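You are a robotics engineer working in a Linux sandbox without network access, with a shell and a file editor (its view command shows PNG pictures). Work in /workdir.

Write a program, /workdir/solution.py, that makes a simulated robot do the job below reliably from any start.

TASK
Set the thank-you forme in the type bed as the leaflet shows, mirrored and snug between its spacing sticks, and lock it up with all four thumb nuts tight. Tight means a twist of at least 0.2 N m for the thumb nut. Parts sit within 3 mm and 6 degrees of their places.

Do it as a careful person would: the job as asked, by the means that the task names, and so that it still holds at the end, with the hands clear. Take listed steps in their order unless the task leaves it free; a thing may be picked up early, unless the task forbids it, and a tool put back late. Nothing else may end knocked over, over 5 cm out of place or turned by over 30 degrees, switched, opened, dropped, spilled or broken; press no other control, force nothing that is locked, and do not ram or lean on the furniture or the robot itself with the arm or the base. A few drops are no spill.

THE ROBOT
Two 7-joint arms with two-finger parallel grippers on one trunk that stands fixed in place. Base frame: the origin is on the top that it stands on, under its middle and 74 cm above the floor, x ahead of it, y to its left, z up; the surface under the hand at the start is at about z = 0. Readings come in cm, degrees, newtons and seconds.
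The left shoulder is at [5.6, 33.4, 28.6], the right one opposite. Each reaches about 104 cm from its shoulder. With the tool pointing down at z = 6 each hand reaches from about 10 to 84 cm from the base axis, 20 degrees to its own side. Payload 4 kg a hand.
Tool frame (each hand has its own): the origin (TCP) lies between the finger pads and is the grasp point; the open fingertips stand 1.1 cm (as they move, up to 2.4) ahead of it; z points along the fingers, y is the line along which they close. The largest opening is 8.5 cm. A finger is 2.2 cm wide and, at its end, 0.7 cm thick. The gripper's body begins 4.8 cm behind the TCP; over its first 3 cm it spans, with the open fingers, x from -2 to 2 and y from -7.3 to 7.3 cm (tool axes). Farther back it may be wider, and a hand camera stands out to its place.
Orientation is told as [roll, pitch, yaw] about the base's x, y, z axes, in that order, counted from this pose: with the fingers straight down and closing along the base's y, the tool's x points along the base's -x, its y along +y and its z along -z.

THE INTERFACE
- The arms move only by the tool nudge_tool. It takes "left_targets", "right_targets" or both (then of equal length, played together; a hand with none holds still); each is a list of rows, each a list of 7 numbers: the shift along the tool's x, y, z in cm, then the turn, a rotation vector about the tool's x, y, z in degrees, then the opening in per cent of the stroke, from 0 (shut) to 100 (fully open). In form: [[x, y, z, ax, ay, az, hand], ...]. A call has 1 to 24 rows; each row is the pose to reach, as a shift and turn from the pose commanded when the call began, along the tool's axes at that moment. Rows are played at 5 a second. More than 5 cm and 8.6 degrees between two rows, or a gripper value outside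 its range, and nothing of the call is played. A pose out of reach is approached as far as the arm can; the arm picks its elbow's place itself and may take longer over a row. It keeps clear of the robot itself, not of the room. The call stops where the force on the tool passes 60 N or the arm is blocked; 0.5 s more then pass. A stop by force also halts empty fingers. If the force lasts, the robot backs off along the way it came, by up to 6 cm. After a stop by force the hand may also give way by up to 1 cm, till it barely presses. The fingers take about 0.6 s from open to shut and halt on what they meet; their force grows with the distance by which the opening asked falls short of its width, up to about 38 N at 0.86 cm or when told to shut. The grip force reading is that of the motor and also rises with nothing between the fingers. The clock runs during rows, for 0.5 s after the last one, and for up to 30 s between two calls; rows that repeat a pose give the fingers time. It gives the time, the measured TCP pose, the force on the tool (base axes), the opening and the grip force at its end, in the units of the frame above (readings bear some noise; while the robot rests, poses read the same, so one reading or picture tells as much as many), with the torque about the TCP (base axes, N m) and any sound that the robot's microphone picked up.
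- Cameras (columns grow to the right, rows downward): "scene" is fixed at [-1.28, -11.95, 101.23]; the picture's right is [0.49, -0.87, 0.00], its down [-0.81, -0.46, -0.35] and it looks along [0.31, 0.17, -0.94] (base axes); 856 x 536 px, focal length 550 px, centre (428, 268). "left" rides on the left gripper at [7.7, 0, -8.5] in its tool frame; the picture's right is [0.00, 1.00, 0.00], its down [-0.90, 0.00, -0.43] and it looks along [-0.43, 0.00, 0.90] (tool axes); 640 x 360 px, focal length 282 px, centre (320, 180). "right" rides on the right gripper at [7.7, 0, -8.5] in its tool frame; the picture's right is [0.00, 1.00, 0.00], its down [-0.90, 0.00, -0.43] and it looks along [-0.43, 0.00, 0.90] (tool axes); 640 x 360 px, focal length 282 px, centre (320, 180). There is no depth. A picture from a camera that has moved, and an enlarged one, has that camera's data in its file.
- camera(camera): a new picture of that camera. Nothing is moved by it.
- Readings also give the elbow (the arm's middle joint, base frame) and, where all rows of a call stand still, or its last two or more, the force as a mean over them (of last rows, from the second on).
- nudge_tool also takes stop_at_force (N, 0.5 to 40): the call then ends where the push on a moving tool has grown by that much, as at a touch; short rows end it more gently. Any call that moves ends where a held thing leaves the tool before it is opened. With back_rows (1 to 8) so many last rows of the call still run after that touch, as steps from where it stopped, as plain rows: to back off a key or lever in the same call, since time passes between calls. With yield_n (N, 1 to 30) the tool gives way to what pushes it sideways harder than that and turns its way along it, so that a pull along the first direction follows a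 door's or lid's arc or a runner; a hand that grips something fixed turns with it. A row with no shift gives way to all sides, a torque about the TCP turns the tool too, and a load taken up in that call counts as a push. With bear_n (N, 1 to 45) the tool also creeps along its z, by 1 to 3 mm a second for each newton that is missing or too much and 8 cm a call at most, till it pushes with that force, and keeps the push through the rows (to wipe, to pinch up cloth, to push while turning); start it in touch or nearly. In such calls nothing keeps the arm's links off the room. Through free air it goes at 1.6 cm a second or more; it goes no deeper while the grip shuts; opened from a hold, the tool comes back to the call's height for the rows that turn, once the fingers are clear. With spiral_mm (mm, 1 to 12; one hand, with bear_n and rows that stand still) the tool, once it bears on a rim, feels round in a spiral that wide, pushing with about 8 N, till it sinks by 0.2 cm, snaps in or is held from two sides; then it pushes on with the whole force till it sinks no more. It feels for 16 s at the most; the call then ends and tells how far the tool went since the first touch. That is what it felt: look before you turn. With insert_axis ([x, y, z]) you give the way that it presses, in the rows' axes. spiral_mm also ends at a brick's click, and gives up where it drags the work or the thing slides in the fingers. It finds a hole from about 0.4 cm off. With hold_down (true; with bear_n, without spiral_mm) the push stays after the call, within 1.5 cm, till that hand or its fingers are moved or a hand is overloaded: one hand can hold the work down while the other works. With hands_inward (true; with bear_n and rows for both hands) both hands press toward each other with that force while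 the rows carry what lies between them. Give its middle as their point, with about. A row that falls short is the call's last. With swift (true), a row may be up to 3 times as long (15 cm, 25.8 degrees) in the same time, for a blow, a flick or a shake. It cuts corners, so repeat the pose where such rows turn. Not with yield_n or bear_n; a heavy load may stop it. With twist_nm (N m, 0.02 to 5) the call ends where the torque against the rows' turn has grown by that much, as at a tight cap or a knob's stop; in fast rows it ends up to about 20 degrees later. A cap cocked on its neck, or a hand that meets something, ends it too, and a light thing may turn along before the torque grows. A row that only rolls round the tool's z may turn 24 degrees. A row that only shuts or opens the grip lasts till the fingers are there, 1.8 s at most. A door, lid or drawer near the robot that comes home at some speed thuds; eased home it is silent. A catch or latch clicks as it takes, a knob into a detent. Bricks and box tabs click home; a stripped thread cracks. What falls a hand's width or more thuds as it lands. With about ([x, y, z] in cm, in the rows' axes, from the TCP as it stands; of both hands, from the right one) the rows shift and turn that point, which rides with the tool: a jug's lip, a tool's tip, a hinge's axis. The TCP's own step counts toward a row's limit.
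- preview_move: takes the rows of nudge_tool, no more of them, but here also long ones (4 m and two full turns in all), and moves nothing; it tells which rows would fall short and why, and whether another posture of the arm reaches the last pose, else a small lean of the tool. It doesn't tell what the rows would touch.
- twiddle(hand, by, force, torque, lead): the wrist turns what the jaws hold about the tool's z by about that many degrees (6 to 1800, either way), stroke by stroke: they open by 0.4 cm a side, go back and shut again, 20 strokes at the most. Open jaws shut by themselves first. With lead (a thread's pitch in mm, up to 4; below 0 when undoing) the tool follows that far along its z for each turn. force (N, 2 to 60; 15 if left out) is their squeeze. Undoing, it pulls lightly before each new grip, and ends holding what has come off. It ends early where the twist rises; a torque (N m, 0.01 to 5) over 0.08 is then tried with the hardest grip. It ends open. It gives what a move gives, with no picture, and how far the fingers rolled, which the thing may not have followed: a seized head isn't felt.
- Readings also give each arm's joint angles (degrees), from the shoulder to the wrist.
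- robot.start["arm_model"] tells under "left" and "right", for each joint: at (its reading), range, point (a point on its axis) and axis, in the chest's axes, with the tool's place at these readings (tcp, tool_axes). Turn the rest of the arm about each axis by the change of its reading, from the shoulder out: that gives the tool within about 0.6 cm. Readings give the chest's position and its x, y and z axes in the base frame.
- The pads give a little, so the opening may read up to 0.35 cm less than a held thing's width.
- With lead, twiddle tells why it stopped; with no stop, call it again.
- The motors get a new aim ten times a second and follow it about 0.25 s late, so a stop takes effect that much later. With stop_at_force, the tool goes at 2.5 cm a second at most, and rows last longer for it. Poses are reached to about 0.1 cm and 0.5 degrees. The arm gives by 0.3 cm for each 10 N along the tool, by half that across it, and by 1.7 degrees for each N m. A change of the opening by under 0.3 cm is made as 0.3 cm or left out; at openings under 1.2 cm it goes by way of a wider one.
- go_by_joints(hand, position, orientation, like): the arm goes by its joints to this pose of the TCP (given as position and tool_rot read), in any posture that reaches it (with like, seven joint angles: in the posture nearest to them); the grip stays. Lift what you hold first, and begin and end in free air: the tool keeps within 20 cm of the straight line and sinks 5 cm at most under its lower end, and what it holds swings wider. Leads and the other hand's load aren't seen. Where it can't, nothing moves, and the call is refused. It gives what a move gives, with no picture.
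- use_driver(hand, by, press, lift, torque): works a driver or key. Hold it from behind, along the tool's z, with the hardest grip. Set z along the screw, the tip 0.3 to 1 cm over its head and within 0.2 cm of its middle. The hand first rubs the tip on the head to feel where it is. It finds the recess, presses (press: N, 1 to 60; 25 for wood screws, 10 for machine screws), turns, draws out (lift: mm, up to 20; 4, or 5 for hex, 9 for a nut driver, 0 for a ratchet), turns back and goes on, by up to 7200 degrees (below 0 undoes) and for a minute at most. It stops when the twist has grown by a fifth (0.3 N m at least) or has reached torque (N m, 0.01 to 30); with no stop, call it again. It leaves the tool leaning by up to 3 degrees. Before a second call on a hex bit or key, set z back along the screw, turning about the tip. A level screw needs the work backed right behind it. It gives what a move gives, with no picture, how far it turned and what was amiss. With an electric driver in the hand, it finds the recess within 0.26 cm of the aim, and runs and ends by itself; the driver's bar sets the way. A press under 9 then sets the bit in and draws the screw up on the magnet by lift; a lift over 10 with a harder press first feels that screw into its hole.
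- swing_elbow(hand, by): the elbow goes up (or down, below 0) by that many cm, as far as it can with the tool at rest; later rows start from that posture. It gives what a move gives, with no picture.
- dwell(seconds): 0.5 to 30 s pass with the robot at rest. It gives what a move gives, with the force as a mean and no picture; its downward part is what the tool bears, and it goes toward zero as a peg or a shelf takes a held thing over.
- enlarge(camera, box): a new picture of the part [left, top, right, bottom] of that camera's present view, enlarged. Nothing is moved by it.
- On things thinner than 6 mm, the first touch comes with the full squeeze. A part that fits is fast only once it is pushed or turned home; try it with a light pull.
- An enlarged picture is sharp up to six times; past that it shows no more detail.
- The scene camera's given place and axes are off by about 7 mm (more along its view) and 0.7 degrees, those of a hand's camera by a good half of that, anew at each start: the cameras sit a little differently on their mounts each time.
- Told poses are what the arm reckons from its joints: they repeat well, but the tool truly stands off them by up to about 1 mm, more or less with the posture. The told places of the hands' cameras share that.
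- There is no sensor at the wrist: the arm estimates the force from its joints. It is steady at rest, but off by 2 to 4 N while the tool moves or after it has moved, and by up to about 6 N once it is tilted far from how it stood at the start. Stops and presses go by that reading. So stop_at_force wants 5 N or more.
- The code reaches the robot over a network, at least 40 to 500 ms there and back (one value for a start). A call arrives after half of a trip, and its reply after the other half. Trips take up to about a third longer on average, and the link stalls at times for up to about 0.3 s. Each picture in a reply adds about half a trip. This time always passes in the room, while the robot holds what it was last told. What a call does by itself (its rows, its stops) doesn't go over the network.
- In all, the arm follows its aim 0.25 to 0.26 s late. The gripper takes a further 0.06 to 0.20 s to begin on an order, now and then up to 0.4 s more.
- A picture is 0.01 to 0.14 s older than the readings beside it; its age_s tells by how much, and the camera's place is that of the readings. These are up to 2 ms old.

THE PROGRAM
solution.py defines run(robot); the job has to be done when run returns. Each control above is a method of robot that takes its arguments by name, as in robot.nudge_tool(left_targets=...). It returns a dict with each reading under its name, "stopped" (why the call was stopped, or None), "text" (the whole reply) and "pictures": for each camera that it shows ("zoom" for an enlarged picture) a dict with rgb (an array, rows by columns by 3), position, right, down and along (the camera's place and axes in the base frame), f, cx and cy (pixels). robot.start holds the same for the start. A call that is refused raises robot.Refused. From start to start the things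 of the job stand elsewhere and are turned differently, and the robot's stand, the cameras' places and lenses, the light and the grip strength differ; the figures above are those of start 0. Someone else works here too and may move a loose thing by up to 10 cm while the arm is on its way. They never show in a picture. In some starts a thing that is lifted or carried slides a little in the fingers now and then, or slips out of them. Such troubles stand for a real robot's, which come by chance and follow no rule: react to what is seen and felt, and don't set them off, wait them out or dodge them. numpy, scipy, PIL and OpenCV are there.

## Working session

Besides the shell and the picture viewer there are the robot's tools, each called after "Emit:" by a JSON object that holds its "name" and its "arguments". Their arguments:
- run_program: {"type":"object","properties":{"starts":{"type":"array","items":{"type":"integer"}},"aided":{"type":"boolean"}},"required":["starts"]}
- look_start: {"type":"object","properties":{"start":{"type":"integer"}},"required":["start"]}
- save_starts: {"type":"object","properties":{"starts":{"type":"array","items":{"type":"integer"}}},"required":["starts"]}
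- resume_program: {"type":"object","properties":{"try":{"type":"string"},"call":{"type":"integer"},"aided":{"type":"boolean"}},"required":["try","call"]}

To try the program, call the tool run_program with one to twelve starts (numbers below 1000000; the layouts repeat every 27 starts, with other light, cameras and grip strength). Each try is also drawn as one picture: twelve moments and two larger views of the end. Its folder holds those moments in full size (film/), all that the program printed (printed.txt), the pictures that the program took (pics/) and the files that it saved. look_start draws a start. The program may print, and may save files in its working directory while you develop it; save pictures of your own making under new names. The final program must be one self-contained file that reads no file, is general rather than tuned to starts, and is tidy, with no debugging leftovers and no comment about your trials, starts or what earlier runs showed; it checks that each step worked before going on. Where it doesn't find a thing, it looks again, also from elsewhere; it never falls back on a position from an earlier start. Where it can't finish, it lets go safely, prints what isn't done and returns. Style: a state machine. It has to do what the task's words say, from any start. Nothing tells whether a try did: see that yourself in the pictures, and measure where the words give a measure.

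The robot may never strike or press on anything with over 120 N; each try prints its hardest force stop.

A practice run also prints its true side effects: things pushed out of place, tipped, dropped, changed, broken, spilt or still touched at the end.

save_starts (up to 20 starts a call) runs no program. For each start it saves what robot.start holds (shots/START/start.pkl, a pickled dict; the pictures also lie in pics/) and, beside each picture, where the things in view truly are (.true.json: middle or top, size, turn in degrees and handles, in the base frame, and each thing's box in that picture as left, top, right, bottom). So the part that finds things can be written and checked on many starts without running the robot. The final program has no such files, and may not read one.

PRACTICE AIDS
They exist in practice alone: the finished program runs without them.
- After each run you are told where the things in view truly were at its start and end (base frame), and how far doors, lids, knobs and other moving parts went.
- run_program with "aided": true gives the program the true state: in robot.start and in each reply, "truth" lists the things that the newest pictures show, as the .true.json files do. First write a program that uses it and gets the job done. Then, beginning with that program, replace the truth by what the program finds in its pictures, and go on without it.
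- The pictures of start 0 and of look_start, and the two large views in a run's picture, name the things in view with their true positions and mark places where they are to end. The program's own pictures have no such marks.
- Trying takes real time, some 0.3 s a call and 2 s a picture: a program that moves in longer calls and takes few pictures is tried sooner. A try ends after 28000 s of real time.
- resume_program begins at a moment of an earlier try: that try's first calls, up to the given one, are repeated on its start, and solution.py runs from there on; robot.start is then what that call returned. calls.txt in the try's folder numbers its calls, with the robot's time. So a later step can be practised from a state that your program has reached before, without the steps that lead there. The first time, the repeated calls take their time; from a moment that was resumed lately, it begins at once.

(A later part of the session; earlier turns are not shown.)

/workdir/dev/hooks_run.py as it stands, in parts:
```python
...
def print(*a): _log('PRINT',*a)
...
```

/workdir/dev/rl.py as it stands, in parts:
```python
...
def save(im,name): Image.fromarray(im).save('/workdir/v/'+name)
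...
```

```bash
cd /workdir/dev && cat mk.sh sl.sh hooks.py hooks_run.py hooks_survey.py ed.py rl.py; ls; ls ..; ls ../runs 2>/dev/null | head -50; nproc
```

```text
cd /workdir/dev; cat p1_model.py p2_vision.py p3_arm.py p4_job.py > core.py
if [ "$1" = final ]; then cp core.py ../solution.py; else cat core.py hooks.py hooks_run.py $@ > ../solution.py; fi
python3 -c "import ast;ast.parse(open('/workdir/solution.py').read())"
# sl.sh run from to : log lines between call numbers
awk -v a=$2 -v b=$3 '{if(match($0,/^   #[0-9]+/)){n=substr($0,5,RLENGTH-4)+0}} n>=a&&n<=b' /workdir/runs/$1/log.txt | sed -e 's/; the commanded pose.*//' -e 's/stopped in row/ST/' -e "s/'stop_at_force'/F/" -e 's/the force on the tool changed by as much as was asked.*/touch/' | cut -c1-${4:-190}

# ================= development harness =================
import time as _time, pickle as _pickle, traceback as _tb
_LOG=open('log.txt','w',buffering=1); _VIEWS=[]; _N=[0]; _TRUTH=[None]; _HELD=[None]; _STATE=['']; _SNAP={}
def _log(*a): _LOG.write(' '.join(map(str,a))+'\n')
def _p(T): return '(%.2f %.2f %.2f y%.1f t%.1f)'%(*T[:3,3],heading(T[:,0]),np.degrees(np.arccos(np.clip(abs(T[2,2]),0,1))))
_call=Rig.call
def _call2(self,control,**a):
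    t=_time.time(); _N[0]+=1
    try: r=_call(self,control,**a)
    except Trouble as e: _N[0]-=1; _log('   refused',e); raise
    if r.get('truth'): _TRUTH[0]=r['truth']
    h=a.get('hand') or a.get('camera') or ('left' if 'left_targets' in a else 'right')
    if 'left_position' in r:
        _log('   #%d %s %s n%d'%(_N[0],control[:5],h[0],len(a.get(h+'_targets',[]))),{k:v for k,v in a.items() if 'targets' not in k and k!='hand'} or '',*[str(r[h+'_'+k]).replace(' ','') for k in('position','tool_rot','wrist_force','finger_gap')],'q',np.round(r[h+'_joint angles']).astype(int)[[2,3,5,6]],'t%.0f'%r['clock'],(r['stopped'] or '')[:90],{k:v for k,v in r.items() if not k.startswith(('left','right','chest','truth','text','pictures','stopped','clock'))} or '')
        arm=self.arms[h=='right']
        if arm.opening==0 and _TRUTH[0] and _JOB[0].thing is not None and _STATE[0] not in('push_stick',):
            if _STATE[0]=='pick' and arm.holding:
                c=_JOB[0].thing.pose[:3,3]; ds=[norm(c-u['centre']) for u in _TRUTH[0]]; k=int(np.argmin(ds)); _HELD[0]=_TRUTH[0][k]['name'] if ds[k]<1.2 else None
            us=[u for u in r.get('truth') or [] if u['name']==_HELD[0]]
            if us:
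                u=min(us,key=lambda u:norm(u['centre']-arm.pose[:3,3])); _log('    H',apply(inv(arm.pose),u['centre']).round(2).tolist(),'tilt',u['tilt'],'at',u['centre'],'F',r[h+'_gripper_force'])
    return r
Rig.call=_call2
_look=Arm.look
def _look2(self,points=None):
    v=_look(self,points); v.n=_N[0]
    _VIEWS.append(dict(n=_N[0],arm=self.name,gap=self.gap,err=self.mount_error,col=v.table_colour,tool=self.pose,truth=_TRUTH[0],bed=_JOB[0].bed)); _log('   #%d look'%_N[0],self.name,'f%.0f'%v.f)
    return v
Arm.look=_look2
_JOB=[None]
def _cmp(t):
    if not _TRUTH[0]: return ''
    b=min(_TRUTH[0],key=lambda u:norm(np.array(u['centre'])-t.pose[:3,3]))
    d=t.pose[:3,3]-b['centre']
    return '' if norm(d)>2 else '~%s d(%.2f %.2f %.2f) y%.0f tilt%d'%(b['name'].replace('letter ','')[:7],*d,wrap(heading(t.pose[:,0])-b['yaw']-180),b['tilt'])
def _t(t): return '%s %s q%.2f %s'%(t.shape.name,_p(t.pose),t.quality,_cmp(t))
_T0=_time.time(); _LAST=[None]
def print(*a): _log('PRINT',*a)
def _snapshot(j,name):
    L=lambda a:None if a is None else np.asarray(a).tolist()
    return dict(state=name,bed=L(j.bed),case=j.case and L(j.case.pose),arm=j.arm.name,arms=[(a.opening,a.parked,L(a.mount_error),L(a.table_colour)) for a in j.rig.arms],
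        slots=[(bool(s.filled),bool(s.tight)) for s in j.slots],slot=j.slot and j.slots.index(j.slot),things=[(t.shape.name,L(t.pose)) for t in j.things],lost=L(j.lost_at))
def _restore(j,s):
    A=lambda a:None if a is None else np.array(a)
    SH={x.name:x for x in [*SORTS.values(),STICK,BAR,NUT]}
    j.bed=A(s['bed']); j.case=s['case'] and Thing(CASE,A(s['case'])); j.arm=j.rig.arms[s['arm']=='right']
    j.rig.obstacles = ROBOT_BOXES + [(j.bed @ pose, *rest) for pose, *rest in ROOM_BOXES]
    for a,(o,p,m,c) in zip(j.rig.arms,s['arms']): a.opening,a.parked,a.mount_error,a.table_colour=o,p,A(m),A(c)
    for x,(f,t) in zip(j.slots,s['slots']): x.filled,x.tight=f,t
    j.slot=None if s['slot'] is None else j.slots[s['slot']]; j.things=[Thing(SH[n],A(p)) for n,p in s['things']]; j.lost_at=A(s['lost'])
    j.find_bed=getattr(j,s['state'])
_RESUME=None
def _wrap(name):
    f=getattr(Job,name)
    def g(self,*a,**k):
        _log('STATE',name,self.slot.label if self.slot else '','#%d real %.0f'%(_N[0],_time.time()-_T0))
        _STATE[0]=name
        if name in('choose','search','survey','recover','inspect'): _SNAP[_N[0]]=_snapshot(self,name)
        r=f(self,*a,**k)
        if name=='check': _log(' checked',self.checked.round(2).tolist(),self.slot.filled,self.slot.tight)
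        if name=='calibrate':
            _log(' bed',_p(self.bed),*[(between(np.eye(4),a.mount_error).round(2).tolist(),a.table_colour.round(2)) for a in self.rig.arms])
        if name in('survey','search'):
            _log(' case',self.case and _p(self.case.pose),'found',sorted(t.shape.name[-5:] for t in self.things))
            for t in self.things:
                if name=='survey' or t.shape is self.slot.shape: _log('  thing',_t(t))
        if name=='choose' and r==self.pick:
            t=self.transfer; _log(' plan',t.arm.name,t.finish.__name__,'cost %.0f w%.1f open %.1f'%(t.grip.cost,t.grip.width,t.opening),_p(t.grip.tool(self.thing.pose)),'->',_p(t.goal))
        return r
    g.__name__=name; setattr(Job,name,g)
for _n in 'find_bed calibrate survey choose search pick carry put_down slide_sort push_stick lay_bar start_nut tighten check recover finish inspect press_bar rescue set_aside roll_stick'.split():
    if hasattr(Job,_n): _wrap(_n)
_fe=fit_edges
def fit_edges(shape,views,lp,spread,reach):
    import sys
    x,q=_fe(shape,views,lp,spread,reach); f=sys._getframe(1); names=[]
    while f and len(names)<4: names.append(f.f_code.co_name); f=f.f_back
    who=[n for n in names if n in('measure_hold','calibrate','look_at_bed','check','inspect')]
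    if who: _log('  fit',who[0],shape.name,np.round(x,2).tolist(),'q%.2f'%q)
    return x,q
_sa=Job.see_again
def _sa2(self,view,thing):
    r=_sa(self,view,thing); _log(' seen',r and _t(r)); return r
Job.see_again=_sa2
_mh=Job.measure_hold
def _mh2(self):
    r=_mh(self); _log(' hold',r,_t(Thing(self.thing.shape,self.arm.pose@self.transfer.grip.held))); return r
Job.measure_hold=_mh2
def run(robot):
    job=_JOB[0]=Job(robot)
    if _RESUME: _restore(job,_RESUME)
    try: job.run()
    except Exception: _log(_tb.format_exc())
    if job.bed is not None: _log('BED',job.bed[0,3],job.bed[1,3],heading(job.bed[:,0]))
    _log('END real %.0f'%(_time.time()-_T0))
    _pickle.dump(_VIEWS,open('views.pkl','wb')); _pickle.dump(_SNAP,open('snap.pkl','wb'))
def run(robot):
    job=_JOB[0]=Job(robot); st=job.find_bed; t0=_time.time()
    try:
        while st:
            _log('STATE',st.__name__,'real %.0f'%(_time.time()-t0)); st=st()
            _log(' bed',_p(job.bed),getattr(job,'calq',0))
    except Exception: _log(_tb.format_exc())
    for a in job.rig.arms: _log(' cal',between(np.eye(4),a.mount_error).round(2),a.table_colour)
    for t in job.things: _log(' thing',_t(t))
    _log('real %.0f'%(_time.time()-t0))
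    _pickle.dump(_VIEWS,open('views.pkl','wb'))
def rep(f,a,b,n=1):
    s=open(f).read(); assert s.count(a)>=1,('missing',a[:60]); assert n!=1 or s.count(a)==1,('many',a[:60]); open(f,'w').write(s.replace(a,b))
def between(f,a,b,new):
    s=open(f).read(); i=s.index(a); j=s.index(b,i+1) if b else len(s); open(f,'w').write(s[:i]+new+s[j:])
M,V,A,J='p1_model.py','p2_vision.py','p3_arm.py','p4_job.py'
import glob,json,pickle,numpy as np,cv2,os
from PIL import Image
from core import *
from mont import mont
class Run:
    def __init__(s,n,st='*'):
        s.dir=glob.glob('/workdir/runs/%03d_start%s'%(n,st))[0]
        s.meta=pickle.load(open(s.dir+'/views.pkl','rb'))
        fs=sorted((f for f in glob.glob(s.dir+'/pics/*.png') if '/000_' not in f),key=lambda f:int(os.path.basename(f).split('_')[0]))
        s.f={m['n']:f for m,f in zip(s.meta,fs)}; s.m={m['n']:m for m in s.meta}
    def view(s,n,err=None,col=None):
        m=s.m[n]; p=json.load(open(s.f[n][:-4]+'.json')); p['rgb']=np.array(Image.open(s.f[n]).convert('RGB'))
        c=m['col'] if col is None else col
        return View(p,m['gap'],m['err'] if err is None else err,c)
def draw(view,items,scale=1,img=None):
    im=cv2.resize(view.rgb.astype(np.uint8) if img is None else img,None,fx=scale,fy=scale,interpolation=cv2.INTER_CUBIC)
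    for shape,pose,*c in items:
        local=inv(view.pose)@pose
        points, along, face, other_face, outward, contrast = shape.edges.transpose(1, 0, 2)
        sight = inv(local)[:3, 3] - points
        shown = ((sight * face).sum(1) > 0) != ((sight * other_face).sum(1) > 0)
        for u,v in (view.pixels(apply(local,points[shown]))+0.5)*scale-0.5:
            if 0<=u<im.shape[1] and 0<=v<im.shape[0]: im[int(round(v))%im.shape[0],int(round(u))%im.shape[1]]=c[0] if c else (0,255,0)
    return im
def save(im,name): Image.fromarray(im).save('/workdir/v/'+name)
def marks(view,shape,pose,reach,scale=4,margin=25):
    local=inv(view.pose)@pose
    pts,found,normal,real,_=find_edges(shape,view,local,reach)
    px=view.pixels(apply(local,pts)); lo=np.maximum(px.min(0)-margin,0).astype(int); hi=(px.max(0)+margin).astype(int)
    im=cv2.resize(view.rgb[lo[1]:hi[1],lo[0]:hi[0]].astype(np.uint8),None,fx=scale,fy=scale,interpolation=cv2.INTER_CUBIC)
    P=lambda p:tuple(np.round((p-lo+.5)*scale-.5).astype(int).tolist())
    for p,f,ok in zip(px,found,real):
        cv2.circle(im,P(p),1,(0,255,0),-1); cv2.circle(im,P(f),2,(0,255,255) if ok else (255,0,255),1)
    return im
cal0.npy
core.py
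ed.py
hooks.py
hooks_run.py
hooks_survey.py
lib0.py
m1.py
m2.py
m3.py
meas.py
mk.sh
mont.py
p1_model.py
p2_vision.py
p3_arm.py
p4_job.py
rl.py
sl.sh
slides.py
t1.py
t2.py
x1.py
dev
pics
runs
shots
solution.py
start0
v
002_start0
003_start0
004_start0
005_start0
006_start1
006_start10
006_start13
006_start4
007_start0
008_start0
009_start0
010_start0
011_start0
012_start0
012_start1
012_start2
012_start3
012_start4
012_start5
012_start6
012_start7
2
```

```bash
cd /workdir/dev && ls ../runs/012_start1 ../runs/012_start1/film ../shots/0 ../shots/0/pics; cat mont.py; python3 -c "
from mont import mont
from PIL import Image
import numpy as np,glob
ims=[np.array(Image.open(glob.glob('/workdir/shots/%d/pics/*scene*.png'%k)[0]).convert('RGB').resize((642,402))) for k in (0,1,2,4,5,7,9,13,14)]
Image.fromarray(np.vstack([np.hstack(ims[i:i+3]) for i in (0,3,6)])).save('/workdir/v/a.png')
"
```

```text
../runs/012_start1:
calls.txt
film
film.png
log.txt
pics
printed.txt
snap.pkl
solution.py
views.pkl

../runs/012_start1/film:
00_0s.png
01_52s.png
02_98s.png
03_142s.png
04_230s.png
05_364s.png
06_556s.png
07_727s.png
08_965s.png
09_1224s.png
10_1541s.png
11_1936s.png

../shots/0:
pics
start.pkl

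../shots/0/pics:
000_left.json
000_left.png
000_left.true.json
000_right.json
000_right.png
000_right.true.json
000_scene.json
000_scene.png
000_scene.true.json
import sys
from PIL import Image
def mont(files,out,cols=2,rot=False,scale=1):
    ims=[Image.open(f).convert('RGB') if isinstance(f,str) else Image.fromarray(f) for f in files]
    if rot: ims=[i.rotate(180) for i in ims]
    w=max(i.width for i in ims);h=max(i.height for i in ims)
    W=Image.new('RGB',(w*cols,h*((len(ims)+cols-1)//cols)))
    for k,i in enumerate(ims): W.paste(i,((k%cols)*w,(k//cols)*h))
    if scale!=1: W=W.resize((int(W.width*scale),int(W.height*scale)),Image.LANCZOS)
    W.save(out,quality=90)
if __name__=='__main__':
    mont(sys.argv[4:],sys.argv[1],int(sys.argv[2]),scale=float(sys.argv[3]))
```

View /workdir/v/a.png

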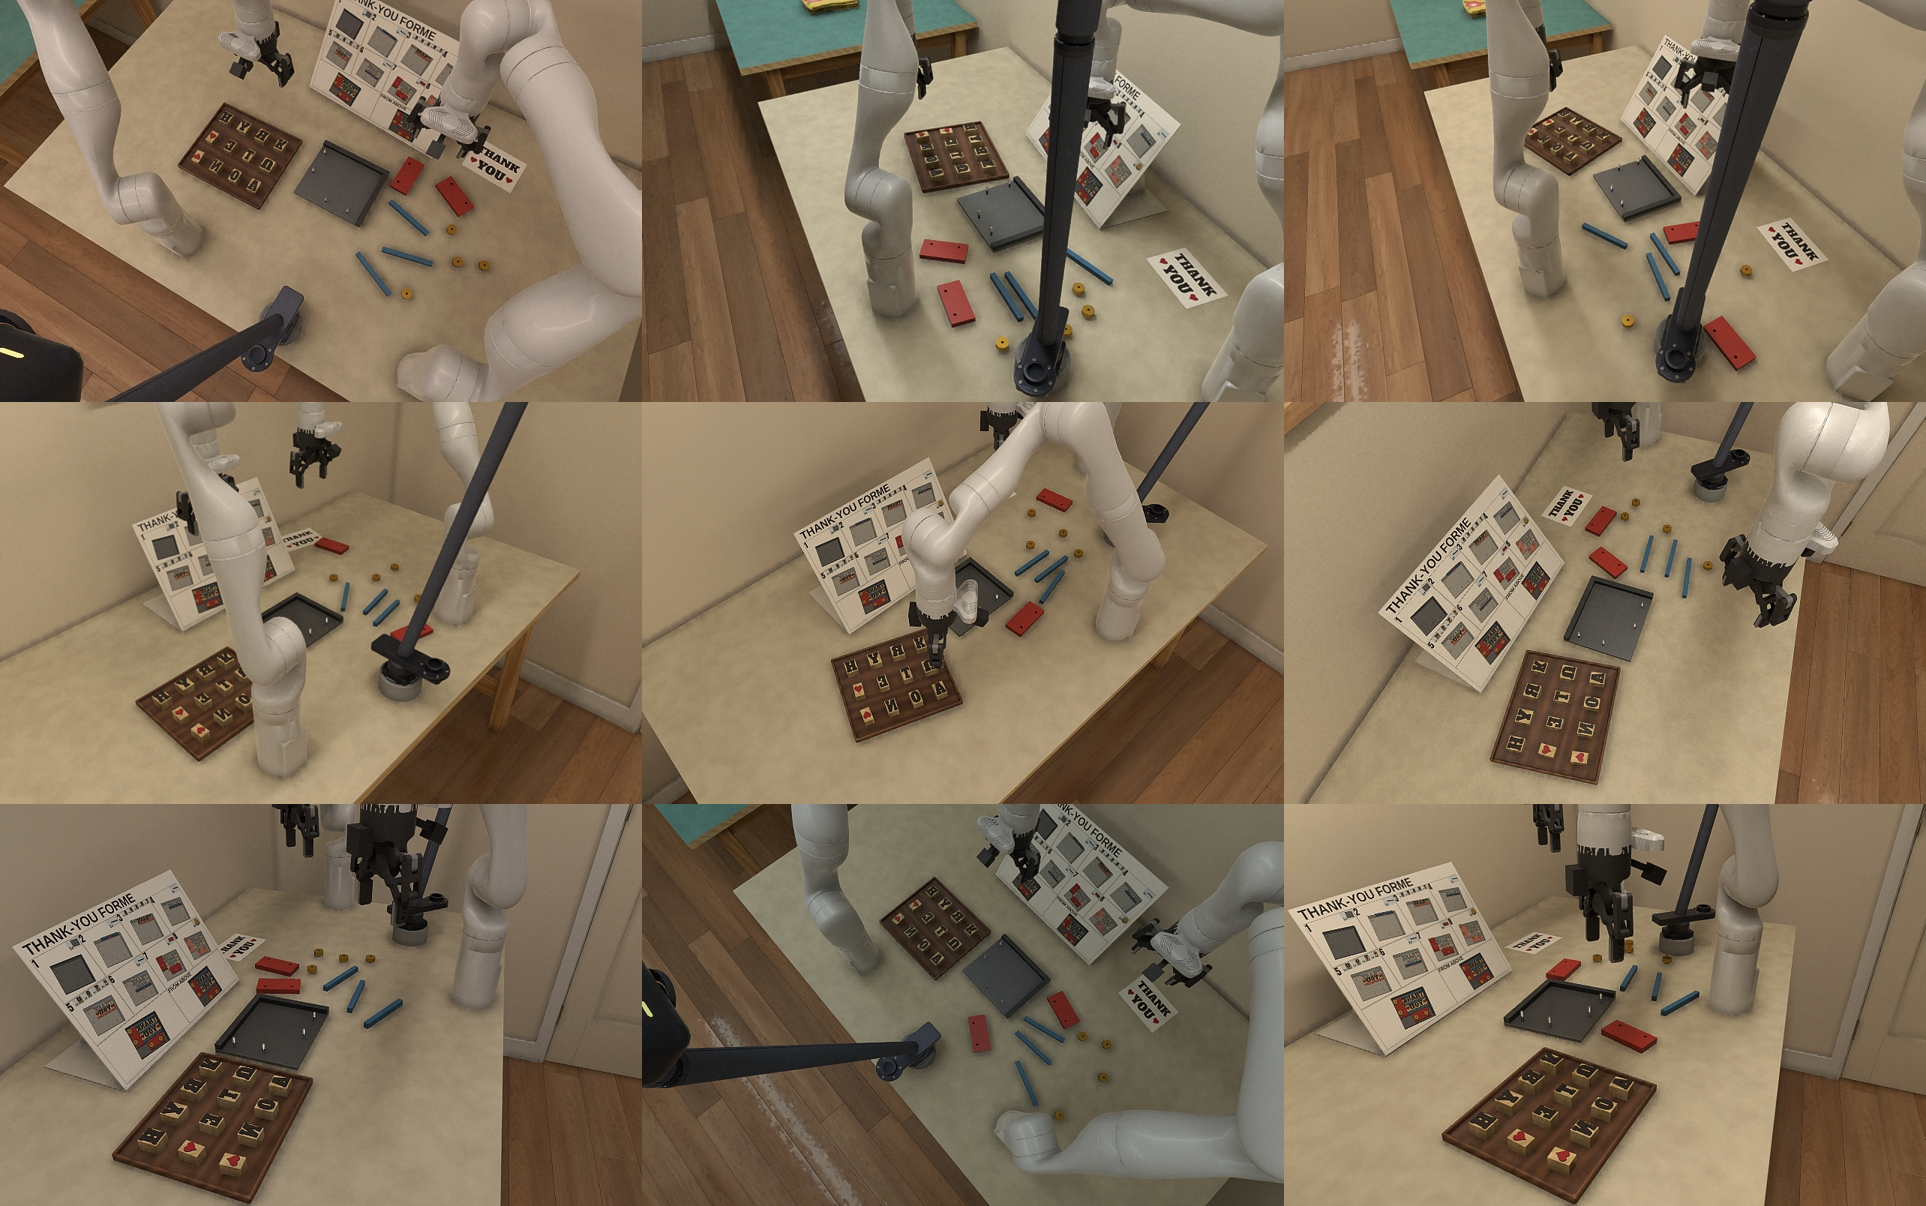

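```bash
cd /workdir/dev && for s in 0 1 2 3 4 5 6 7; do echo "== $s"; grep -B1 -E "PRINT" ../runs/012_start$s/log.txt | grep -v '^--' | awk '/PRINT/{print prev " | " substr($0,7,110)} {match($0,/#[0-9]+/); if(RSTART) prev=substr($0,RSTART,RLENGTH)}' | head -12; done
```

```text
== 0
 | start_nut: the bed is not where it was
 | start_nut: the bed is not where it was
 | start_nut: the bed is not where it was
 | start_nut: the bed is not where it was
 | start_nut: the bed is not where it was
 | start_nut: the bed is not where it was
 | start_nut: the bed is not where it was
 | start_nut: the bed is not where it was
#589 | Not done: thumb nut 2, thumb nut 3, thumb nut 4.
== 1
 | carry: stopped in row 6 (left hand): the held thing left the tool; the commanded pose is now the measured one
#562 | The forme is set and locked up.
== 2
 | carry: stopped in row 5 (right hand): the held thing left the tool; the commanded pose is now the measured one
#564 | search: there is no clear way for the arm
#572 | search: there is no clear way for the arm
#621 | Not done: thumb nut 4.
== 3
 | carry: stopped in row 5 (right hand): the held thing left the tool; the commanded pose is now the measured one
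#480 | pick: stopped in row 4 (right hand): the arm was blocked (upper arm on something outside); the commanded pose 
#491 | search: the arm fell short
#625 | The forme is set and locked up.
== 4
#73 | survey: the arm fell short
#464 | push_stick: the fingers met something on their way down
#464 | carry: stopped in row 5 (right hand): the held thing left the tool; the commanded pose is now the measured one
#464 | carry: the lock bar has left the fingers
#464 | carry: stopped in row 4 (right hand): the held thing left the tool; the commanded pose is now the measured one
#565 | search: the arm fell short
#570 | search: the arm fell short
#575 | search: the arm fell short
#577 | Not done: foot lock bar, thumb nut 1, thumb nut 2, thumb nut 3, thumb nut 4.
== 5
#66 | survey: there is no clear way for the arm
#69 | find_bed: there is no clear way for the arm
#72 | find_bed: there is no clear way for the arm
#75 | find_bed: there is no clear way for the arm
#78 | find_bed: there is no clear way for the arm
#81 | find_bed: there is no clear way for the arm
#84 | find_bed: there is no clear way for the arm
#87 | find_bed: there is no clear way for the arm
#87 | finish: nudge_tool was refused: row 10 steps farther than a row can; nothing moved
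#87 | Not done: spacing stick 1, T in line 1, H in line 1, A in line 1, N in line 1, K in line 1, spacing stick 2, h
== 6
#86 | push_stick: the fingers met something on their way down
#183 | pick: the fingers met something on their way down
#215 | pick: the fingers met something on their way down
#247 | pick: the fingers met something on their way down
#279 | pick: the fingers met something on their way down
#311 | pick: the fingers met something on their way down
#343 | pick: the fingers met something on their way down
#375 | pick: the fingers met something on their way down
#376 | Not done: A in line 1, N in line 1, K in line 1, spacing stick 2, heart in line 2, Y in line 2, O in line 2, U
== 7
#463 | Not done: H in line 1, A in line 1, N in line 1, K in line 1, spacing stick 2, heart in line 2, Y in line 2, O
```

```bash
cd /workdir/dev && python3 -c "
import pickle,numpy as np
s=pickle.load(open('/workdir/shots/0/start.pkl','rb'))
print(s.keys())
import json
for k,v in s['arm_model'].items(): print(k,json.dumps(v,default=lambda a:np.asarray(a).tolist())[:1500])
"
```

```text
dict_keys(['stopped', 'text', 'clock', 'left_position', 'left_tool_rot', 'left_wrist_force', 'left_moment', 'left_finger_gap', 'left_gripper_force', 'left_joint angles', 'left_elbow', 'right_position', 'right_tool_rot', 'right_wrist_force', 'right_moment', 'right_finger_gap', 'right_gripper_force', 'right_joint angles', 'right_elbow', 'chest position', 'chest axes', 'pictures', 'arm_model'])
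left {"at": [-43.53, 37.7, -78.96, 99.02, 38.23, 76.04, 136.7], "range": [[-175.0, 175.0], [-126.0, 126.0], [-175.0, 175.0], [2.0, 145.0], [-175.0, 175.0], [-117.0, 117.0], [-175.0, 175.0]], "point": [[6.0, 33.0, -12.83], [5.63, 33.39, 0.0], [14.52, 42.71, 16.65], [23.57, 51.14, 33.68], [38.02, 36.84, 29.07], [45.5, 29.77, 26.53], [45.51, 29.75, 9.78]], "axis": [[0.0, 0.0, -1.0], [-0.6887, 0.7251, 0.0], [0.4433, 0.4211, 0.7913], [0.4312, 0.6737, -0.6001], [0.7066, -0.6657, -0.2397], [0.6859, 0.7277, 0.0007], [0.0017, -0.0006, -1.0]], "slides": [false, false, false, false, false, false, false], "tcp": [45.54, 29.74, -4.42], "tool_axes": [[-1.0, 0.0, -0.0017], [0.0, 1.0, -0.0006], [0.0017, -0.0006, -1.0]]}
right {"at": [1.55, 21.53, -38.39, 83.62, 13.42, 79.53, 139.49], "range": [[-175.0, 175.0], [-126.0, 126.0], [-175.0, 175.0], [2.0, 145.0], [-175.0, 175.0], [-117.0, 117.0], [-175.0, 175.0]], "point": [[6.0, -33.0, -12.83], [6.01, -33.54, 0.0], [13.75, -33.97, 19.57], [21.09, -33.27, 39.29], [36.3, -19.49, 35.63], [44.22, -12.72, 33.7], [44.2, -12.72, 16.95]], "axis": [[0.0, 0.0, 1.0], [-0.0271, 0.9996, 0.0], [-0.3668, -0.0099, -0.9302], [-0.5987, 0.7679, 0.2279], [-0.7484, -0.6376, 0.1825], [-0.6485, 0.7612, -0.0002], [0.0004, 0.0007, 1.0]], "slides": [false, false, false, false, false, false, false], "tcp": [44.19, -12.73, 2.75], "tool_axes": [[-1.0, 0.0014, 0.0004], [0.0014, 1.0, -0.0007], [-0.0004, -0.0007, -1.0]]}
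```

```bash
cd /workdir/dev && sh sl.sh 012_start5 55 70 | grep -v look; echo; sh sl.sh 012_start4 58 75 | grep -v look; echo;  sh sl.sh 012_start4 555 577 | grep -v look; echo; sh sl.sh 012_start2 552 574 | grep -v look
```

```text
   #58 nudge l n15  [30.62,37.13,25.45] [-0.1,0.0,120.0] [-0.5,-0.4,-0.2] 8.53 q [  2 121  63  70] t86  
   #60 nudge l n9  [30.5,9.1,24.21] [-2.9,11.6,119.4] [-0.7,-0.3,0.5] 8.53 q [-27 119  47  16] t89  
   #62 nudge l n6  [26.69,23.29,25.5] [-0.3,0.3,120.1] [-1.3,-0.3,-1.3] 8.53 q [-15 123  64  38] t92  
   #64 nudge l n22  [-3.29,9.82,25.55] [0.0,0.2,-23.8] [0.6,0.9,-0.7] 8.53 q [-51 120  64 100] t98  
   #65 nudge l n3  [-5.0,9.04,25.53] [-0.1,0.2,-30.0] [2.0,-1.7,-2.4] 8.53 q [-54 118  63 100] t100  
PRINT survey: there is no clear way for the arm
STATE recover  #66 real 79
   #67 nudge l n3  [-5.0,9.05,25.54] [-0.1,0.2,-30.0] [1.9,-1.6,-2.3] 8.53 q [-54 118  63 100] t103  
STATE find_bed  #67 real 81
PRINT find_bed: there is no clear way for the arm
STATE recover  #69 real 83
   #70 nudge l n3  [-5.0,9.05,25.54] [-0.1,0.2,-30.0] [1.9,-1.6,-2.3] 8.53 q [-54 118  63 100] t107  
STATE find_bed  #70 real 84

   #62 nudge l n12  [9.65,-6.5,25.41] [0.2,-0.1,90.0] [0.2,0.0,-0.1] 8.52 q [-93  97  83  49] t79  
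   #63 swing l n0 {'by': 30} [9.67,-6.49,25.42] [0.2,-0.1,90.0] [-0.4,-1.2,-0.3] 8.52 q [-169   99   66   12] t82  
   #65 nudge l n9  [35.37,-22.13,24.17] [0.4,12.3,119.7] [0.0,1.7,-2.6] 8.52 q [-149   66   67   15] t85  
   #67 nudge l n7  [13.99,-24.03,24.16] [-1.6,11.6,90.1] [0.6,0.2,-2.6] 8.52 q [-151   78   62   24] t87  
   #69 nudge l n22  [31.75,39.1,21.15] [3.7,-0.4,-165.0] [0.3,-2.0,1.4] 8.52 q [-101  123   57   24] t92  
   #70 nudge l n10  [17.51,56.68,20.41] [0.7,-0.9,-115.9] [1.9,-0.2,-1.8] 8.52 q [-90 124  60  35] t95  
   #71 swing l n0 {'by': 30} [17.54,56.68,20.41] [0.6,-0.9,-115.9] [1.9,-0.3,-1.8] 8.52 q [-90 124  60  35] t96  
   #72 nudge l n3  [17.47,56.74,20.4] [0.6,-0.9,-116.0] [1.2,-0.8,-1.2] 8.52 q [-88 124  61  38] t96  
   #73 swing l n0 {'by': 30} [17.48,56.73,20.4] [0.7,-0.9,-116.0] [1.2,-0.9,-1.2] 8.52 q [-88 124  61  38] t97  
PRINT survey: the arm fell short
STATE recover  #73 real 79
   #74 nudge r n3  [15.86,-60.22,19.95] [0.0,0.0,-0.1] [0.5,0.9,-0.1] 8.52 q [ 75 124  54 -91] t98  
STATE find_bed  #74 real 79

   #556 nudge r n15  [8.82,-4.38,21.49] [0.0,0.1,150.0] [-0.4,-0.2,-0.5] 8.52 q [  17  121   55 -112] t896  
   #558 nudge r n10  [29.32,21.93,21.46] [0.1,0.1,120.1] [-1.8,-0.3,-0.5] 8.52 q [  29   59   80 -115] t899  
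   #560 nudge r n22  [27.12,-49.29,20.12] [0.0,-0.1,28.9] [0.1,0.8,-0.4] 8.52 q [  81  127   52 -103] t904  
   #561 nudge r n7  [15.94,-60.23,20.03] [0.4,0.1,0.1] [-0.3,1.4,-0.5] 8.52 q [ 82 124  56 -84] t906  
   #562 swing r n0 {'by': 30} [15.95,-60.21,20.03] [0.3,0.1,0.1] [0.1,0.4,0.1] 8.52 q [ 77 124  54 -89] t907  
   #563 nudge l n22  [13.31,-9.05,21.19] [-0.2,0.1,-166.9] [1.1,0.7,-1.1] 8.52 q [ -18   98   61 -101] t912  
   #564 nudge l n6  [12.76,-22.86,21.46] [0.0,0.1,-151.9] [-1.0,0.2,-1.2] 8.52 q [ -13   68   74 -117] t914  
   #565 nudge l n3  [12.87,-22.96,21.52] [0.1,0.0,-151.4] [-0.7,1.0,-2.8] 8.52 q [ -12   68   74 -117] t914  
PRINT search: the arm fell short
STATE recover foot lock bar #565 real 703
   #566 nudge l n3  [12.87,-22.95,21.52] [0.1,0.0,-151.5] [-0.6,1.0,-2.8] 8.52 q [ -12   68   74 -117] t916  
STATE search foot lock bar #566 real 703
   #567 nudge l n3  [16.55,-20.78,21.53] [0.3,-0.3,-150.1] [-0.1,-0.9,-0.2] 8.52 q [ -12   72   71 -114] t917  
   #569 nudge l n4  [13.62,-23.45,21.42] [-0.4,0.3,-150.0] [0.0,0.9,3.2] 8.52 q [ -12   66   75 -118] t918  
   #570 nudge l n3  [13.6,-23.42,21.43] [-0.3,0.2,-150.1] [0.2,0.7,1.0] 8.52 q [ -12   66   75 -117] t919  
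PRINT search: the arm fell short
STATE recover foot lock bar #570 real 706
   #571 nudge l n3  [13.6,-23.42,21.43] [-0.3,0.2,-150.1] [0.2,0.7,1.0] 8.52 q [ -12   66   75 -117] t920  
STATE search foot lock bar #571 real 707
   #572 nudge l n3  [17.28,-21.26,21.55] [0.2,-0.2,-149.7] [-0.8,-0.8,-2.4] 8.52 q [ -12   70   72 -114] t921  
   #574 nudge l n4  [13.71,-23.54,21.43] [0.0,0.1,-150.3] [0.3,-0.6,-0.7] 8.52 q [ -11   66   74 -117] t923  
   #575 nudge l n3  [13.75,-23.53,21.46] [0.0,0.1,-150.2] [0.3,-0.6,-0.6] 8.52 q [ -11   66   74 -117] t924  
PRINT search: the arm fell short
STATE finish foot lock bar #575 real 709
   #576 nudge l n22  [31.85,39.94,20.46] [0.1,0.2,-54.6] [0.8,-1.7,-1.8] 8.52 q [  31  126   52 -108] t929  
   #577 nudge l n10  [15.91,60.2,19.97] [-0.1,0.1,-0.1] [2.9,0.5,-2.3] 8.52 q [ 58 124  52 -99] t931  
PRINT Not done: foot lock bar, thumb nut 1, thumb nut 2, thumb nut 3, thumb nut 4.
BED 41.78226662999331 -8.630462854840184 89.88159863153024
END real 713

   #553 nudge l n9  [44.24,17.5,20.23] [5.0,11.2,0.8] [1.5,-3.6,0.1] 8.53 q [-21  89  74 148] t1647  
   #555 nudge l n8  [25.76,35.33,20.3] [5.5,10.6,30.5] [0.0,-0.7,0.6] 8.53 q [-12 126  62 155] t1650  
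   #557 nudge l n12  [29.42,-0.22,20.16] [5.6,10.9,-29.7] [0.4,-4.1,1.6] 8.53 q [-34  90  75 139] t1654  
   #559 nudge l n7  [11.96,13.09,20.24] [3.6,11.4,-59.6] [0.7,-1.2,-0.6] 8.53 q [-52 124  63 157] t1657  
   #561 nudge l n10  [16.28,-19.44,20.23] [3.8,11.3,-59.7] [-0.6,-3.0,-1.2] 8.53 q [-39  60  91 144] t1660  
   #563 nudge l n22  [32.31,36.83,20.16] [2.4,-2.9,58.2] [1.8,-1.2,-0.2] 8.53 q [ -4 126  52 123] t1666  
   #564 nudge l n15  [15.86,60.24,19.99] [0.1,0.0,140.3] [1.2,-1.6,-2.0] 8.53 q [ 30 123  52 115] t1670  
PRINT search: there is no clear way for the arm
STATE recover thumb nut 4 #564 real 1776
   #565 nudge r n3  [35.04,-32.97,19.94] [0.2,0.0,-70.1] [0.3,-0.9,-1.2] 8.53 q [-17 122  52 107] t1673  
STATE search thumb nut 4 #565 real 1777
   #566 nudge r n4  [32.86,-29.24,21.5] [-0.1,-0.2,-59.8] [0.7,-2.3,1.0] 8.53 q [-21 123  55 111] t1674  
   #568 nudge r n15  [16.84,-18.58,20.42] [-5.5,10.4,29.4] [0.5,-0.6,0.7] 8.53 q [-43 128  62 155] t1679  
   #570 nudge r n7  [29.57,-0.17,20.19] [-5.4,10.9,29.3] [1.3,-2.2,0.2] 8.53 q [-40  91  76 137] t1682  
   #571 swing r n0 {'by': 30} [29.54,-0.19,20.2] [-5.4,10.9,29.4] [1.1,-1.8,0.6] 8.53 q [-16  91  73 148] t1684  
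PRINT search: there is no clear way for the arm
STATE recover thumb nut 4 #572 real 1784
   #573 nudge r n3  [29.55,-0.19,20.2] [-5.4,10.9,29.4] [1.1,-1.7,0.7] 8.53 q [-16  91  73 148] t1686  
STATE search thumb nut 4 #573 real 1785
   #574 nudge r n3  [31.16,-0.14,20.22] [-4.9,10.8,29.5] [0.6,-2.2,-0.6] 8.53 q [-16  90  74 150] t1688  
```

```bash
cd /workdir/dev && sh sl.sh 012_start4 460 484 170 | grep -v " look "; echo; sh sl.sh 012_start6 176 184 170| grep -v " look "; echo; grep -E "twidd" ../runs/012_start[13]/log.txt | cut -c30-260 | head -12;  grep -m3 -i twiddle ../runs/012_start1/calls.txt | cut -c1-400
```

```text
   #460 nudge l n10 {F: 6} [28.5,-2.04,3.84] [0.0,0.2,89.6] [0.8,-2.5,2.0] 0.0 q [-19 112  32  12] t752  
   #461 nudge l n10 {F: 8} [30.13,-2.09,3.91] [0.8,-0.3,89.9] [-1.4,-0.6,-1.3] 0.0 q [-20 109  35  15] t754 ST 9 (left hand): touch
   #462 nudge l n7  [28.56,-2.05,6.9] [-0.1,0.1,89.9] [-3.4,-0.1,-3.0] 0.0 q [-21 110  37  13] t756  
   #463 nudge l n7  [31.28,6.17,6.82] [-0.2,0.1,89.9] [0.3,-3.9,-2.1] 0.0 q [-22 119  32  22] t758  
   #464 nudge l n10 {F: 6} [31.3,6.2,6.4] [-0.1,0.1,89.9] [-0.6,-1.8,0.7] 0.0 q [-21 120  31  21] t759 ST 3 (left hand): touch
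PRINT push_stick: the fingers met something on their way down
STATE recover spacing stick 3 #464 real 575
   #465 nudge l n5  [31.34,6.13,11.04] [-0.1,0.1,89.9] [-0.6,-0.1,-1.8] 0.0 q [-26 117  40  25] t761  
    H [8.11, -0.56, 9.36] tilt 0 at [31.9, -2.0, 1.7] F 22.2
   #466 nudge l n3  [31.34,6.13,11.02] [-0.1,0.1,89.9] [-0.5,-0.1,-1.9] 8.52 q [-26 117  40  25] t763  
STATE search spacing stick 3 #466 real 577
   #467 nudge l n7  [31.0,7.59,20.18] [-2.6,11.6,119.8] [-0.4,0.8,-2.6] 8.52 q [-24 122  39  10] t765  
   #469 nudge l n5  [34.77,-3.69,20.06] [-1.9,11.7,119.9] [-0.2,0.0,-1.8] 8.52 q [-22 104  45  -4] t767  
   #471 nudge l n8  [36.28,20.32,21.53] [0.3,0.1,149.8] [1.6,-0.7,-3.5] 8.52 q [-13 114  56   5] t769  
   #473 nudge l n11  [10.76,-4.25,19.94] [-1.4,11.9,89.9] [0.5,0.2,-0.2] 8.52 q [-39 119  40  -6] t772  
 case (28.74 31.52 -0.00 y88.8 t0.0) found ['E', 'R', 'b nut', 'b nut', 'b nut', 'b nut', 'k bar', 'k bar', 'stick']
  thing spacing stick (31.91 -2.03 1.70 y90.0 t0.0) q0.98 ~spacing d(0.01 -0.03 -0.00) y0 tilt0
STATE choose spacing stick 3 #474 real 585
STATE push_stick spacing stick 3 #474 real 585
   #475 nudge l n7  [30.99,-2.01,11.88] [0.1,-0.2,90.1] [0.0,-1.4,-2.0] 4.04 q [-30 104  48  16] t775  
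  fit look_at_bed bed [0.0, 0.02, 0.01, -0.0, 0.0, 0.06] q0.81
 seen spacing stick (31.80 -2.02 1.70 y89.9 t0.0) q0.98 ~spacing d(-0.10 -0.02 -0.00) y-0 tilt0
   #477 nudge l n3  [30.96,-2.01,11.89] [0.1,-0.2,90.0] [0.1,-1.4,-2.0] 0.0 q [-30 104  48  16] t776  
   #478 nudge l n5  [29.96,-2.06,6.9] [-0.1,0.1,90.0] [-0.6,0.7,1.2] 0.0 q [-26 109  39  11] t778  
   #479 nudge l n10 {F: 6} [30.02,-2.07,3.81] [-0.1,0.1,90.0] [1.6,0.3,0.8] 0.0 q [-24 110  35   9] t780  
   #480 nudge l n4 {F: 8} [30.13,-2.12,3.87] [0.7,-0.3,89.9] [-5.3,0.8,2.2] 0.0 q [-24 109  36  10] t782  
   #481 nudge l n6  [30.44,-2.07,6.86] [-0.4,0.1,89.9] [0.4,-0.2,-1.0] 0.0 q [-26 108  39  12] t784  
   #482 nudge l n7  [31.26,6.05,6.88] [-0.4,0.1,89.9] [0.7,-2.3,-0.5] 0.0 q [-26 119  33  17] t786  
   #483 nudge l n10 {F: 6} [31.27,6.11,3.92] [0.0,-0.3,90.2] [0.7,-0.6,-0.1] 0.0 q [-23 120  29  15] t788  
   #484 nudge l n5 {F: 8} [31.36,5.52,3.86] [0.4,-0.2,90.3] [3.3,3.8,-0.4] 0.0 q [-23 119  29  15] t790  

 case (55.83 46.95 -0.01 y45.4 t0.0) found ['A', 'E', 'K', 'N', 'O', 'R', 'U', 'Y', 'b nut', 'b nut', 'b nut', 'b nut', 'heart', 'heart', 'k bar', 'k bar']
  thing A (47.47 45.03 1.65 y48.6 t0.0) q0.90 ~a type d(0.07 -0.07 -0.05) y-0 tilt0
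STATE choose A in line 1 #179 real 191
 plan left put_down cost 0 w3.4 open 3.9 (47.47 45.03 3.57 y48.6 t0.0) -> (46.29 14.67 2.15 y45.0 t0.0)
STATE pick A in line 1 #179 real 191
   #180 nudge l n5  [47.53,45.07,11.57] [0.4,0.0,-131.4] [0.0,-0.7,-0.9] 3.89 q [ 21 106  46 -18] t261  
   #181 nudge l n5  [47.43,45.0,6.59] [0.0,0.0,-131.3] [-0.4,-0.4,-0.1] 3.89 q [ 19 109  38 -16] t262  
 seen A (47.48 45.00 1.67 y48.8 t0.0) q0.89 ~a type d(0.08 -0.10 -0.03) y-0 tilt0
   #183 nudge l n11 {F: 8} [47.52,44.95,4.5] [0.1,0.0,-131.3] [-1.0,0.1,-0.2] 3.89 q [ 17 109  35 -15] t265 ST 9 (left hand): touch
PRINT pick: the fingers met something on their way down
STATE recover A in line 1 #183 real 195
   #184 nudge l n6  [47.53,45.01,11.0] [0.0,0.1,-131.3] [0.1,-0.8,-0.4] 3.89 q [ 21 106  45 -18] t267  

 #451 twidd r n0 {'by': 1800, 'lead': 1, 'torque': 0.4} [47.93,20.25,5.43] [0.3,-0.3,65.6] [0.8,1.4,-0.2] 3.77 q [  24   45   72 -156] t843  {'fingers rolled': 880.0, 'strokes': 6}
 #452 twidd r n0 {'by': 1800, 'lead': 1, 'torque': 0.4} [47.87,20.2,5.09] [-0.7,-0.2,65.6] [0.7,-0.1,0.5] 3.77 q [  25   46   72 -156] t915  {'fingers rolled': 900.0, 'strokes': 6}
 #453 twidd r n0 {'by': 1800, 'lead': 1, 'torque': 0.4} [47.9,20.25,4.82] [0.3,0.4,-155.9] [-0.7,1.5,-0.6] 3.77 q [ -2  45  70 -29] t965 the twist at the wrist rose to the torque asked for {'fingers rolled': 373.0, 'strokes': 5}
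 #475 twidd r n0 {'by': 1800, 'lead': 1, 'torque': 0.4} [43.42,24.78,5.4] [0.3,-0.1,74.8] [-0.8,1.0,-0.1] 3.77 q [  20   40   75 -155] t1062  {'fingers rolled': 870.0, 'strokes': 6}
 #476 twidd r n0 {'by': 1800, 'lead': 1, 'torque': 0.4} [43.38,24.74,5.01] [0.2,-0.2,74.5] [0.7,0.5,-0.4] 3.77 q [  21   41   74 -154] t1136  {'fingers rolled': 900.0, 'strokes': 6}
 #477 twidd r n0 {'by': 1800, 'lead': 1, 'torque': 0.4} [43.39,24.77,4.72] [-0.1,0.1,-60.8] [1.1,1.8,-0.5] 3.77 q [-16  39  74  56] t1224  {'fingers rolled': 667.0, 'strokes': 9}
 #478 twidd r n0 {'by': 1800, 'lead': 1, 'torque': 0.4} [43.4,24.81,4.71] [-0.1,-0.3,-71.8] [0.2,0.3,-0.3] 3.77 q [-14  39  74  46] t1312  {'fingers rolled': 535.0, 'strokes': 10}
 #479 twidd r n0 {'by': 1800, 'lead': 1, 'torque': 0.4} [43.5,24.75,4.73] [0.2,-0.5,164.2] [0.4,2.2,-0.9] 3.77 q [  6  39  74 -70] t1377  {'fingers rolled': 458.0, 'strokes': 8}
 #486 twidd r n0 {'by': 1800, 'lead': 1, 'torque': 0.4} [43.43,24.77,5.59] [0.5,0.0,-171.1] [0.2,1.3,-0.5] 3.81 q [  2  39  75 -48] t1424 the twist at the wrist rose to the torque asked for {'fingers rolled': 150.0, 'strokes': 5}
 #519 twidd r n0 {'by': 1800, 'lead': 1, 'torque': 0.4} [34.3,23.88,5.37] [-0.1,-0.6,64.5] [-0.1,0.8,-0.1] 3.81 q [  28   62   64 -164] t1541  {'fingers rolled': 910.0, 'strokes': 6}
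 #520 twidd r n0 {'by': 1800, 'lead': 1, 'torque': 0.4} [34.26,23.86,5.19] [-0.9,-1.0,64.7] [-0.3,1.7,-0.2] 3.81 q [  30   62   64 -163] t1612  {'fingers rolled': 900.0, 'strokes': 6}
 #521 twidd r n0 {'by': 1800, 'lead': 1, 'torque': 0.4} [34.28,23.85,5.06] [0.3,1.3,-129.7] [-1.3,1.8,-0.9] 3.77 q [ -8  62  60 -18] t1680 the twist at the wrist rose to the torque asked for {'fingers rolled': 554.0, 'strokes': 6}
451 843.0 s twiddle
452 915.0 s twiddle
453 964.8 s twiddle
```

```bash
cd /workdir/dev && sh sl.sh 012_start3 436 481 150 | grep -v " look " | grep -v "^    H" | tail -48
```

```text
STATE pick thumb nut 2 #452 real 980
   #453 nudge l n13  [15.9,60.22,19.92] [0.0,0.2,139.9] [-0.4,-0.1,1.3] 3.67 q [ -3 122  52 110] t975  
   #454 nudge r n22  [6.26,18.23,10.88] [-0.2,10.0,-16.3] [-0.7,-1.1,1.7] 3.89 q [-40  91  51  59] t980  
   #455 nudge r n3  [5.89,19.06,10.78] [-0.1,10.0,-14.5] [-1.3,-0.4,1.0] 3.89 q [-40  89  52  60] t981  
   #456 swing r n0 {'by': 30} [5.88,19.05,10.78] [-0.1,10.0,-14.5] [-0.8,-1.4,0.6] 3.89 q [-15  89  49  79] t983  
   #457 nudge r n5  [5.84,18.96,5.73] [-0.2,9.9,-14.4] [-0.7,-0.8,0.4] 3.89 q [-15  92  42  79] t985  
 seen thumb nut (5.41 19.18 0.80 y105.5 t0.0) q0.96 ~thumb n d(0.01 -0.02 0.00) y60 tilt0
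   #459 nudge r n10 {F: 8} [5.81,19.09,2.77] [0.1,10.0,-14.8] [-2.2,-0.9,1.1] 3.89 q [-15  93  38  79] t988  
   #460 nudge r n3  [5.81,19.09,2.78] [0.1,10.0,-14.8] [-2.3,-0.7,1.3] 2.52 q [-15  93  38  79] t989  
STATE carry thumb nut 2 #460 real 991
   #461 nudge r n6  [5.8,19.02,7.32] [0.1,10.0,-14.8] [-3.2,-1.0,-1.3] 0.0 q [-16  92  44  78] t990 ST 5 (right hand): the held thing left the tool
PRINT carry: ST 5 (right hand): the held thing left the tool
STATE recover thumb nut 2 #461 real 992
   #462 nudge r n4  [5.82,19.02,10.99] [0.1,9.9,-14.8] [-0.4,-0.4,-0.9] 0.0 q [-16  90  49  78] t992  
   #463 nudge r n3  [5.82,19.02,10.96] [0.1,9.9,-14.8] [-0.5,-0.4,-0.9] 8.53 q [-16  90  49  78] t994  
STATE search thumb nut 2 #463 real 994
   #464 nudge r n22  [17.99,4.55,16.28] [0.0,-0.1,-118.0] [-1.2,0.3,1.5] 8.53 q [ 11 109  50  -4] t999  
   #465 nudge r n15  [10.04,18.96,21.49] [-0.3,0.1,-180.0] [-1.5,-2.4,1.0] 8.53 q [ 26  80  70 -73] t1002  
 case (62.46 50.61 0.00 y18.8 t0.0) found ['E', 'R', 'b nut', 'b nut', 'b nut']
  thing thumb nut (5.36 19.24 0.80 y3.3 t0.0) q0.93 ~thumb n d(-0.04 0.04 -0.00) y-42 tilt0
  thing thumb nut (6.40 10.61 0.80 y87.6 t0.0) q0.99 
  thing thumb nut (9.09 5.49 0.80 y52.7 t0.0) q0.99 
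STATE choose thumb nut 2 #466 real 1000
 plan right put_down cost 10 w2.5 open 3.9 (5.73 19.05 2.74 y153.3 t10.0) -> (21.00 12.00 0.80 y-71.7 t0.0)
STATE pick thumb nut 2 #466 real 1002
   #467 nudge r n22  [18.01,4.47,16.2] [-0.2,-0.2,-67.5] [-0.5,-1.0,0.9] 3.89 q [  0 109  50  40] t1010  
   #468 nudge r n13  [5.66,19.13,10.7] [0.2,9.9,-26.8] [-1.2,-0.6,1.5] 3.89 q [-14  92  45  66] t1014  
   #469 nudge r n5  [5.76,19.0,5.74] [0.2,9.9,-26.8] [-0.2,-0.6,3.0] 3.89 q [-14  94  38  67] t1015  
 seen thumb nut (5.37 19.18 0.80 y3.3 t0.0) q0.97 ~thumb n d(-0.03 -0.02 0.00) y-42 tilt0
   #471 nudge r n10 {F: 8} [5.76,18.98,2.79] [-0.4,10.2,-26.4] [-1.8,-0.3,2.2] 3.89 q [-14  95  35  67] t1018  
   #472 nudge r n3  [5.76,18.99,2.81] [-0.4,10.3,-26.4] [-2.0,-0.6,2.5] 2.48 q [-14  95  35  67] t1020  
STATE carry thumb nut 2 #472 real 1012
   #473 nudge r n6  [5.73,19.02,7.43] [-0.4,10.2,-26.4] [-1.2,-1.1,-1.7] 2.48 q [-14  93  41  68] t1022  
   #474 nudge r n13  [20.92,11.52,7.32] [0.1,9.8,-101.9] [-2.5,1.4,0.3] 2.48 q [ 10 111  26  22] t1025  
  fit measure_hold thumb nut [-0.06, -0.04, -0.13, 0.01, -47.54, -0.0] q0.60
 hold False thumb nut (20.93 11.72 5.40 y-61.3 t47.7) q0.00 ~thumb n d(-0.17 -0.28 0.10) y-31 tilt1
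STATE put_down thumb nut 2 #475 real 1019
   #476 nudge r n16 {F: 6} [20.7,10.79,3.02] [-0.1,48.4,-101.8] [-1.4,-0.3,-1.4] 2.48 q [-33 145 -67  36] t1028  
   #477 nudge r n3  [20.7,10.78,2.98] [-0.2,48.3,-101.8] [-1.3,-0.4,-1.0] 3.15 q [-32 145 -66  36] t1030  
   #478 nudge r n7  [20.77,10.7,11.02] [0.0,48.2,-101.6] [-2.4,-1.1,-2.6] 3.15 q [-87 145 -79  87] t1033  
STATE choose thumb nut 2 #478 real 1025
 plan left start_nut cost 0 w2.5 open 3.9 (21.00 12.00 2.84 y-41.7 t0.0) -> (46.86 35.41 3.10 y-15.0 t0.0)
STATE pick thumb nut 2 #478 real 1025
   #479 swing r n0 {'by': 30} [20.74,10.74,10.98] [0.0,48.2,-101.6] [-3.5,-1.2,-1.0] 3.15 q [-69 145 -62  68] t1034  
   #480 nudge r n13  [23.66,3.72,13.02] [-10.8,36.0,-119.8] [-1.5,-1.6,0.4] 3.15 q [-76 143 -39  72] t1036 ST 4 (right hand): the arm was blocked (upp
PRINT pick: ST 4 (right hand): the arm was blocked (upper arm on something outside)
STATE recover thumb nut 2 #480 real 1027
   #481 nudge l n3  [15.92,60.21,19.92] [0.0,0.2,139.9] [-0.6,0.1,0.9] 3.99 q [ -3 122  52 110] t1037  {'stops so far': 1}
```

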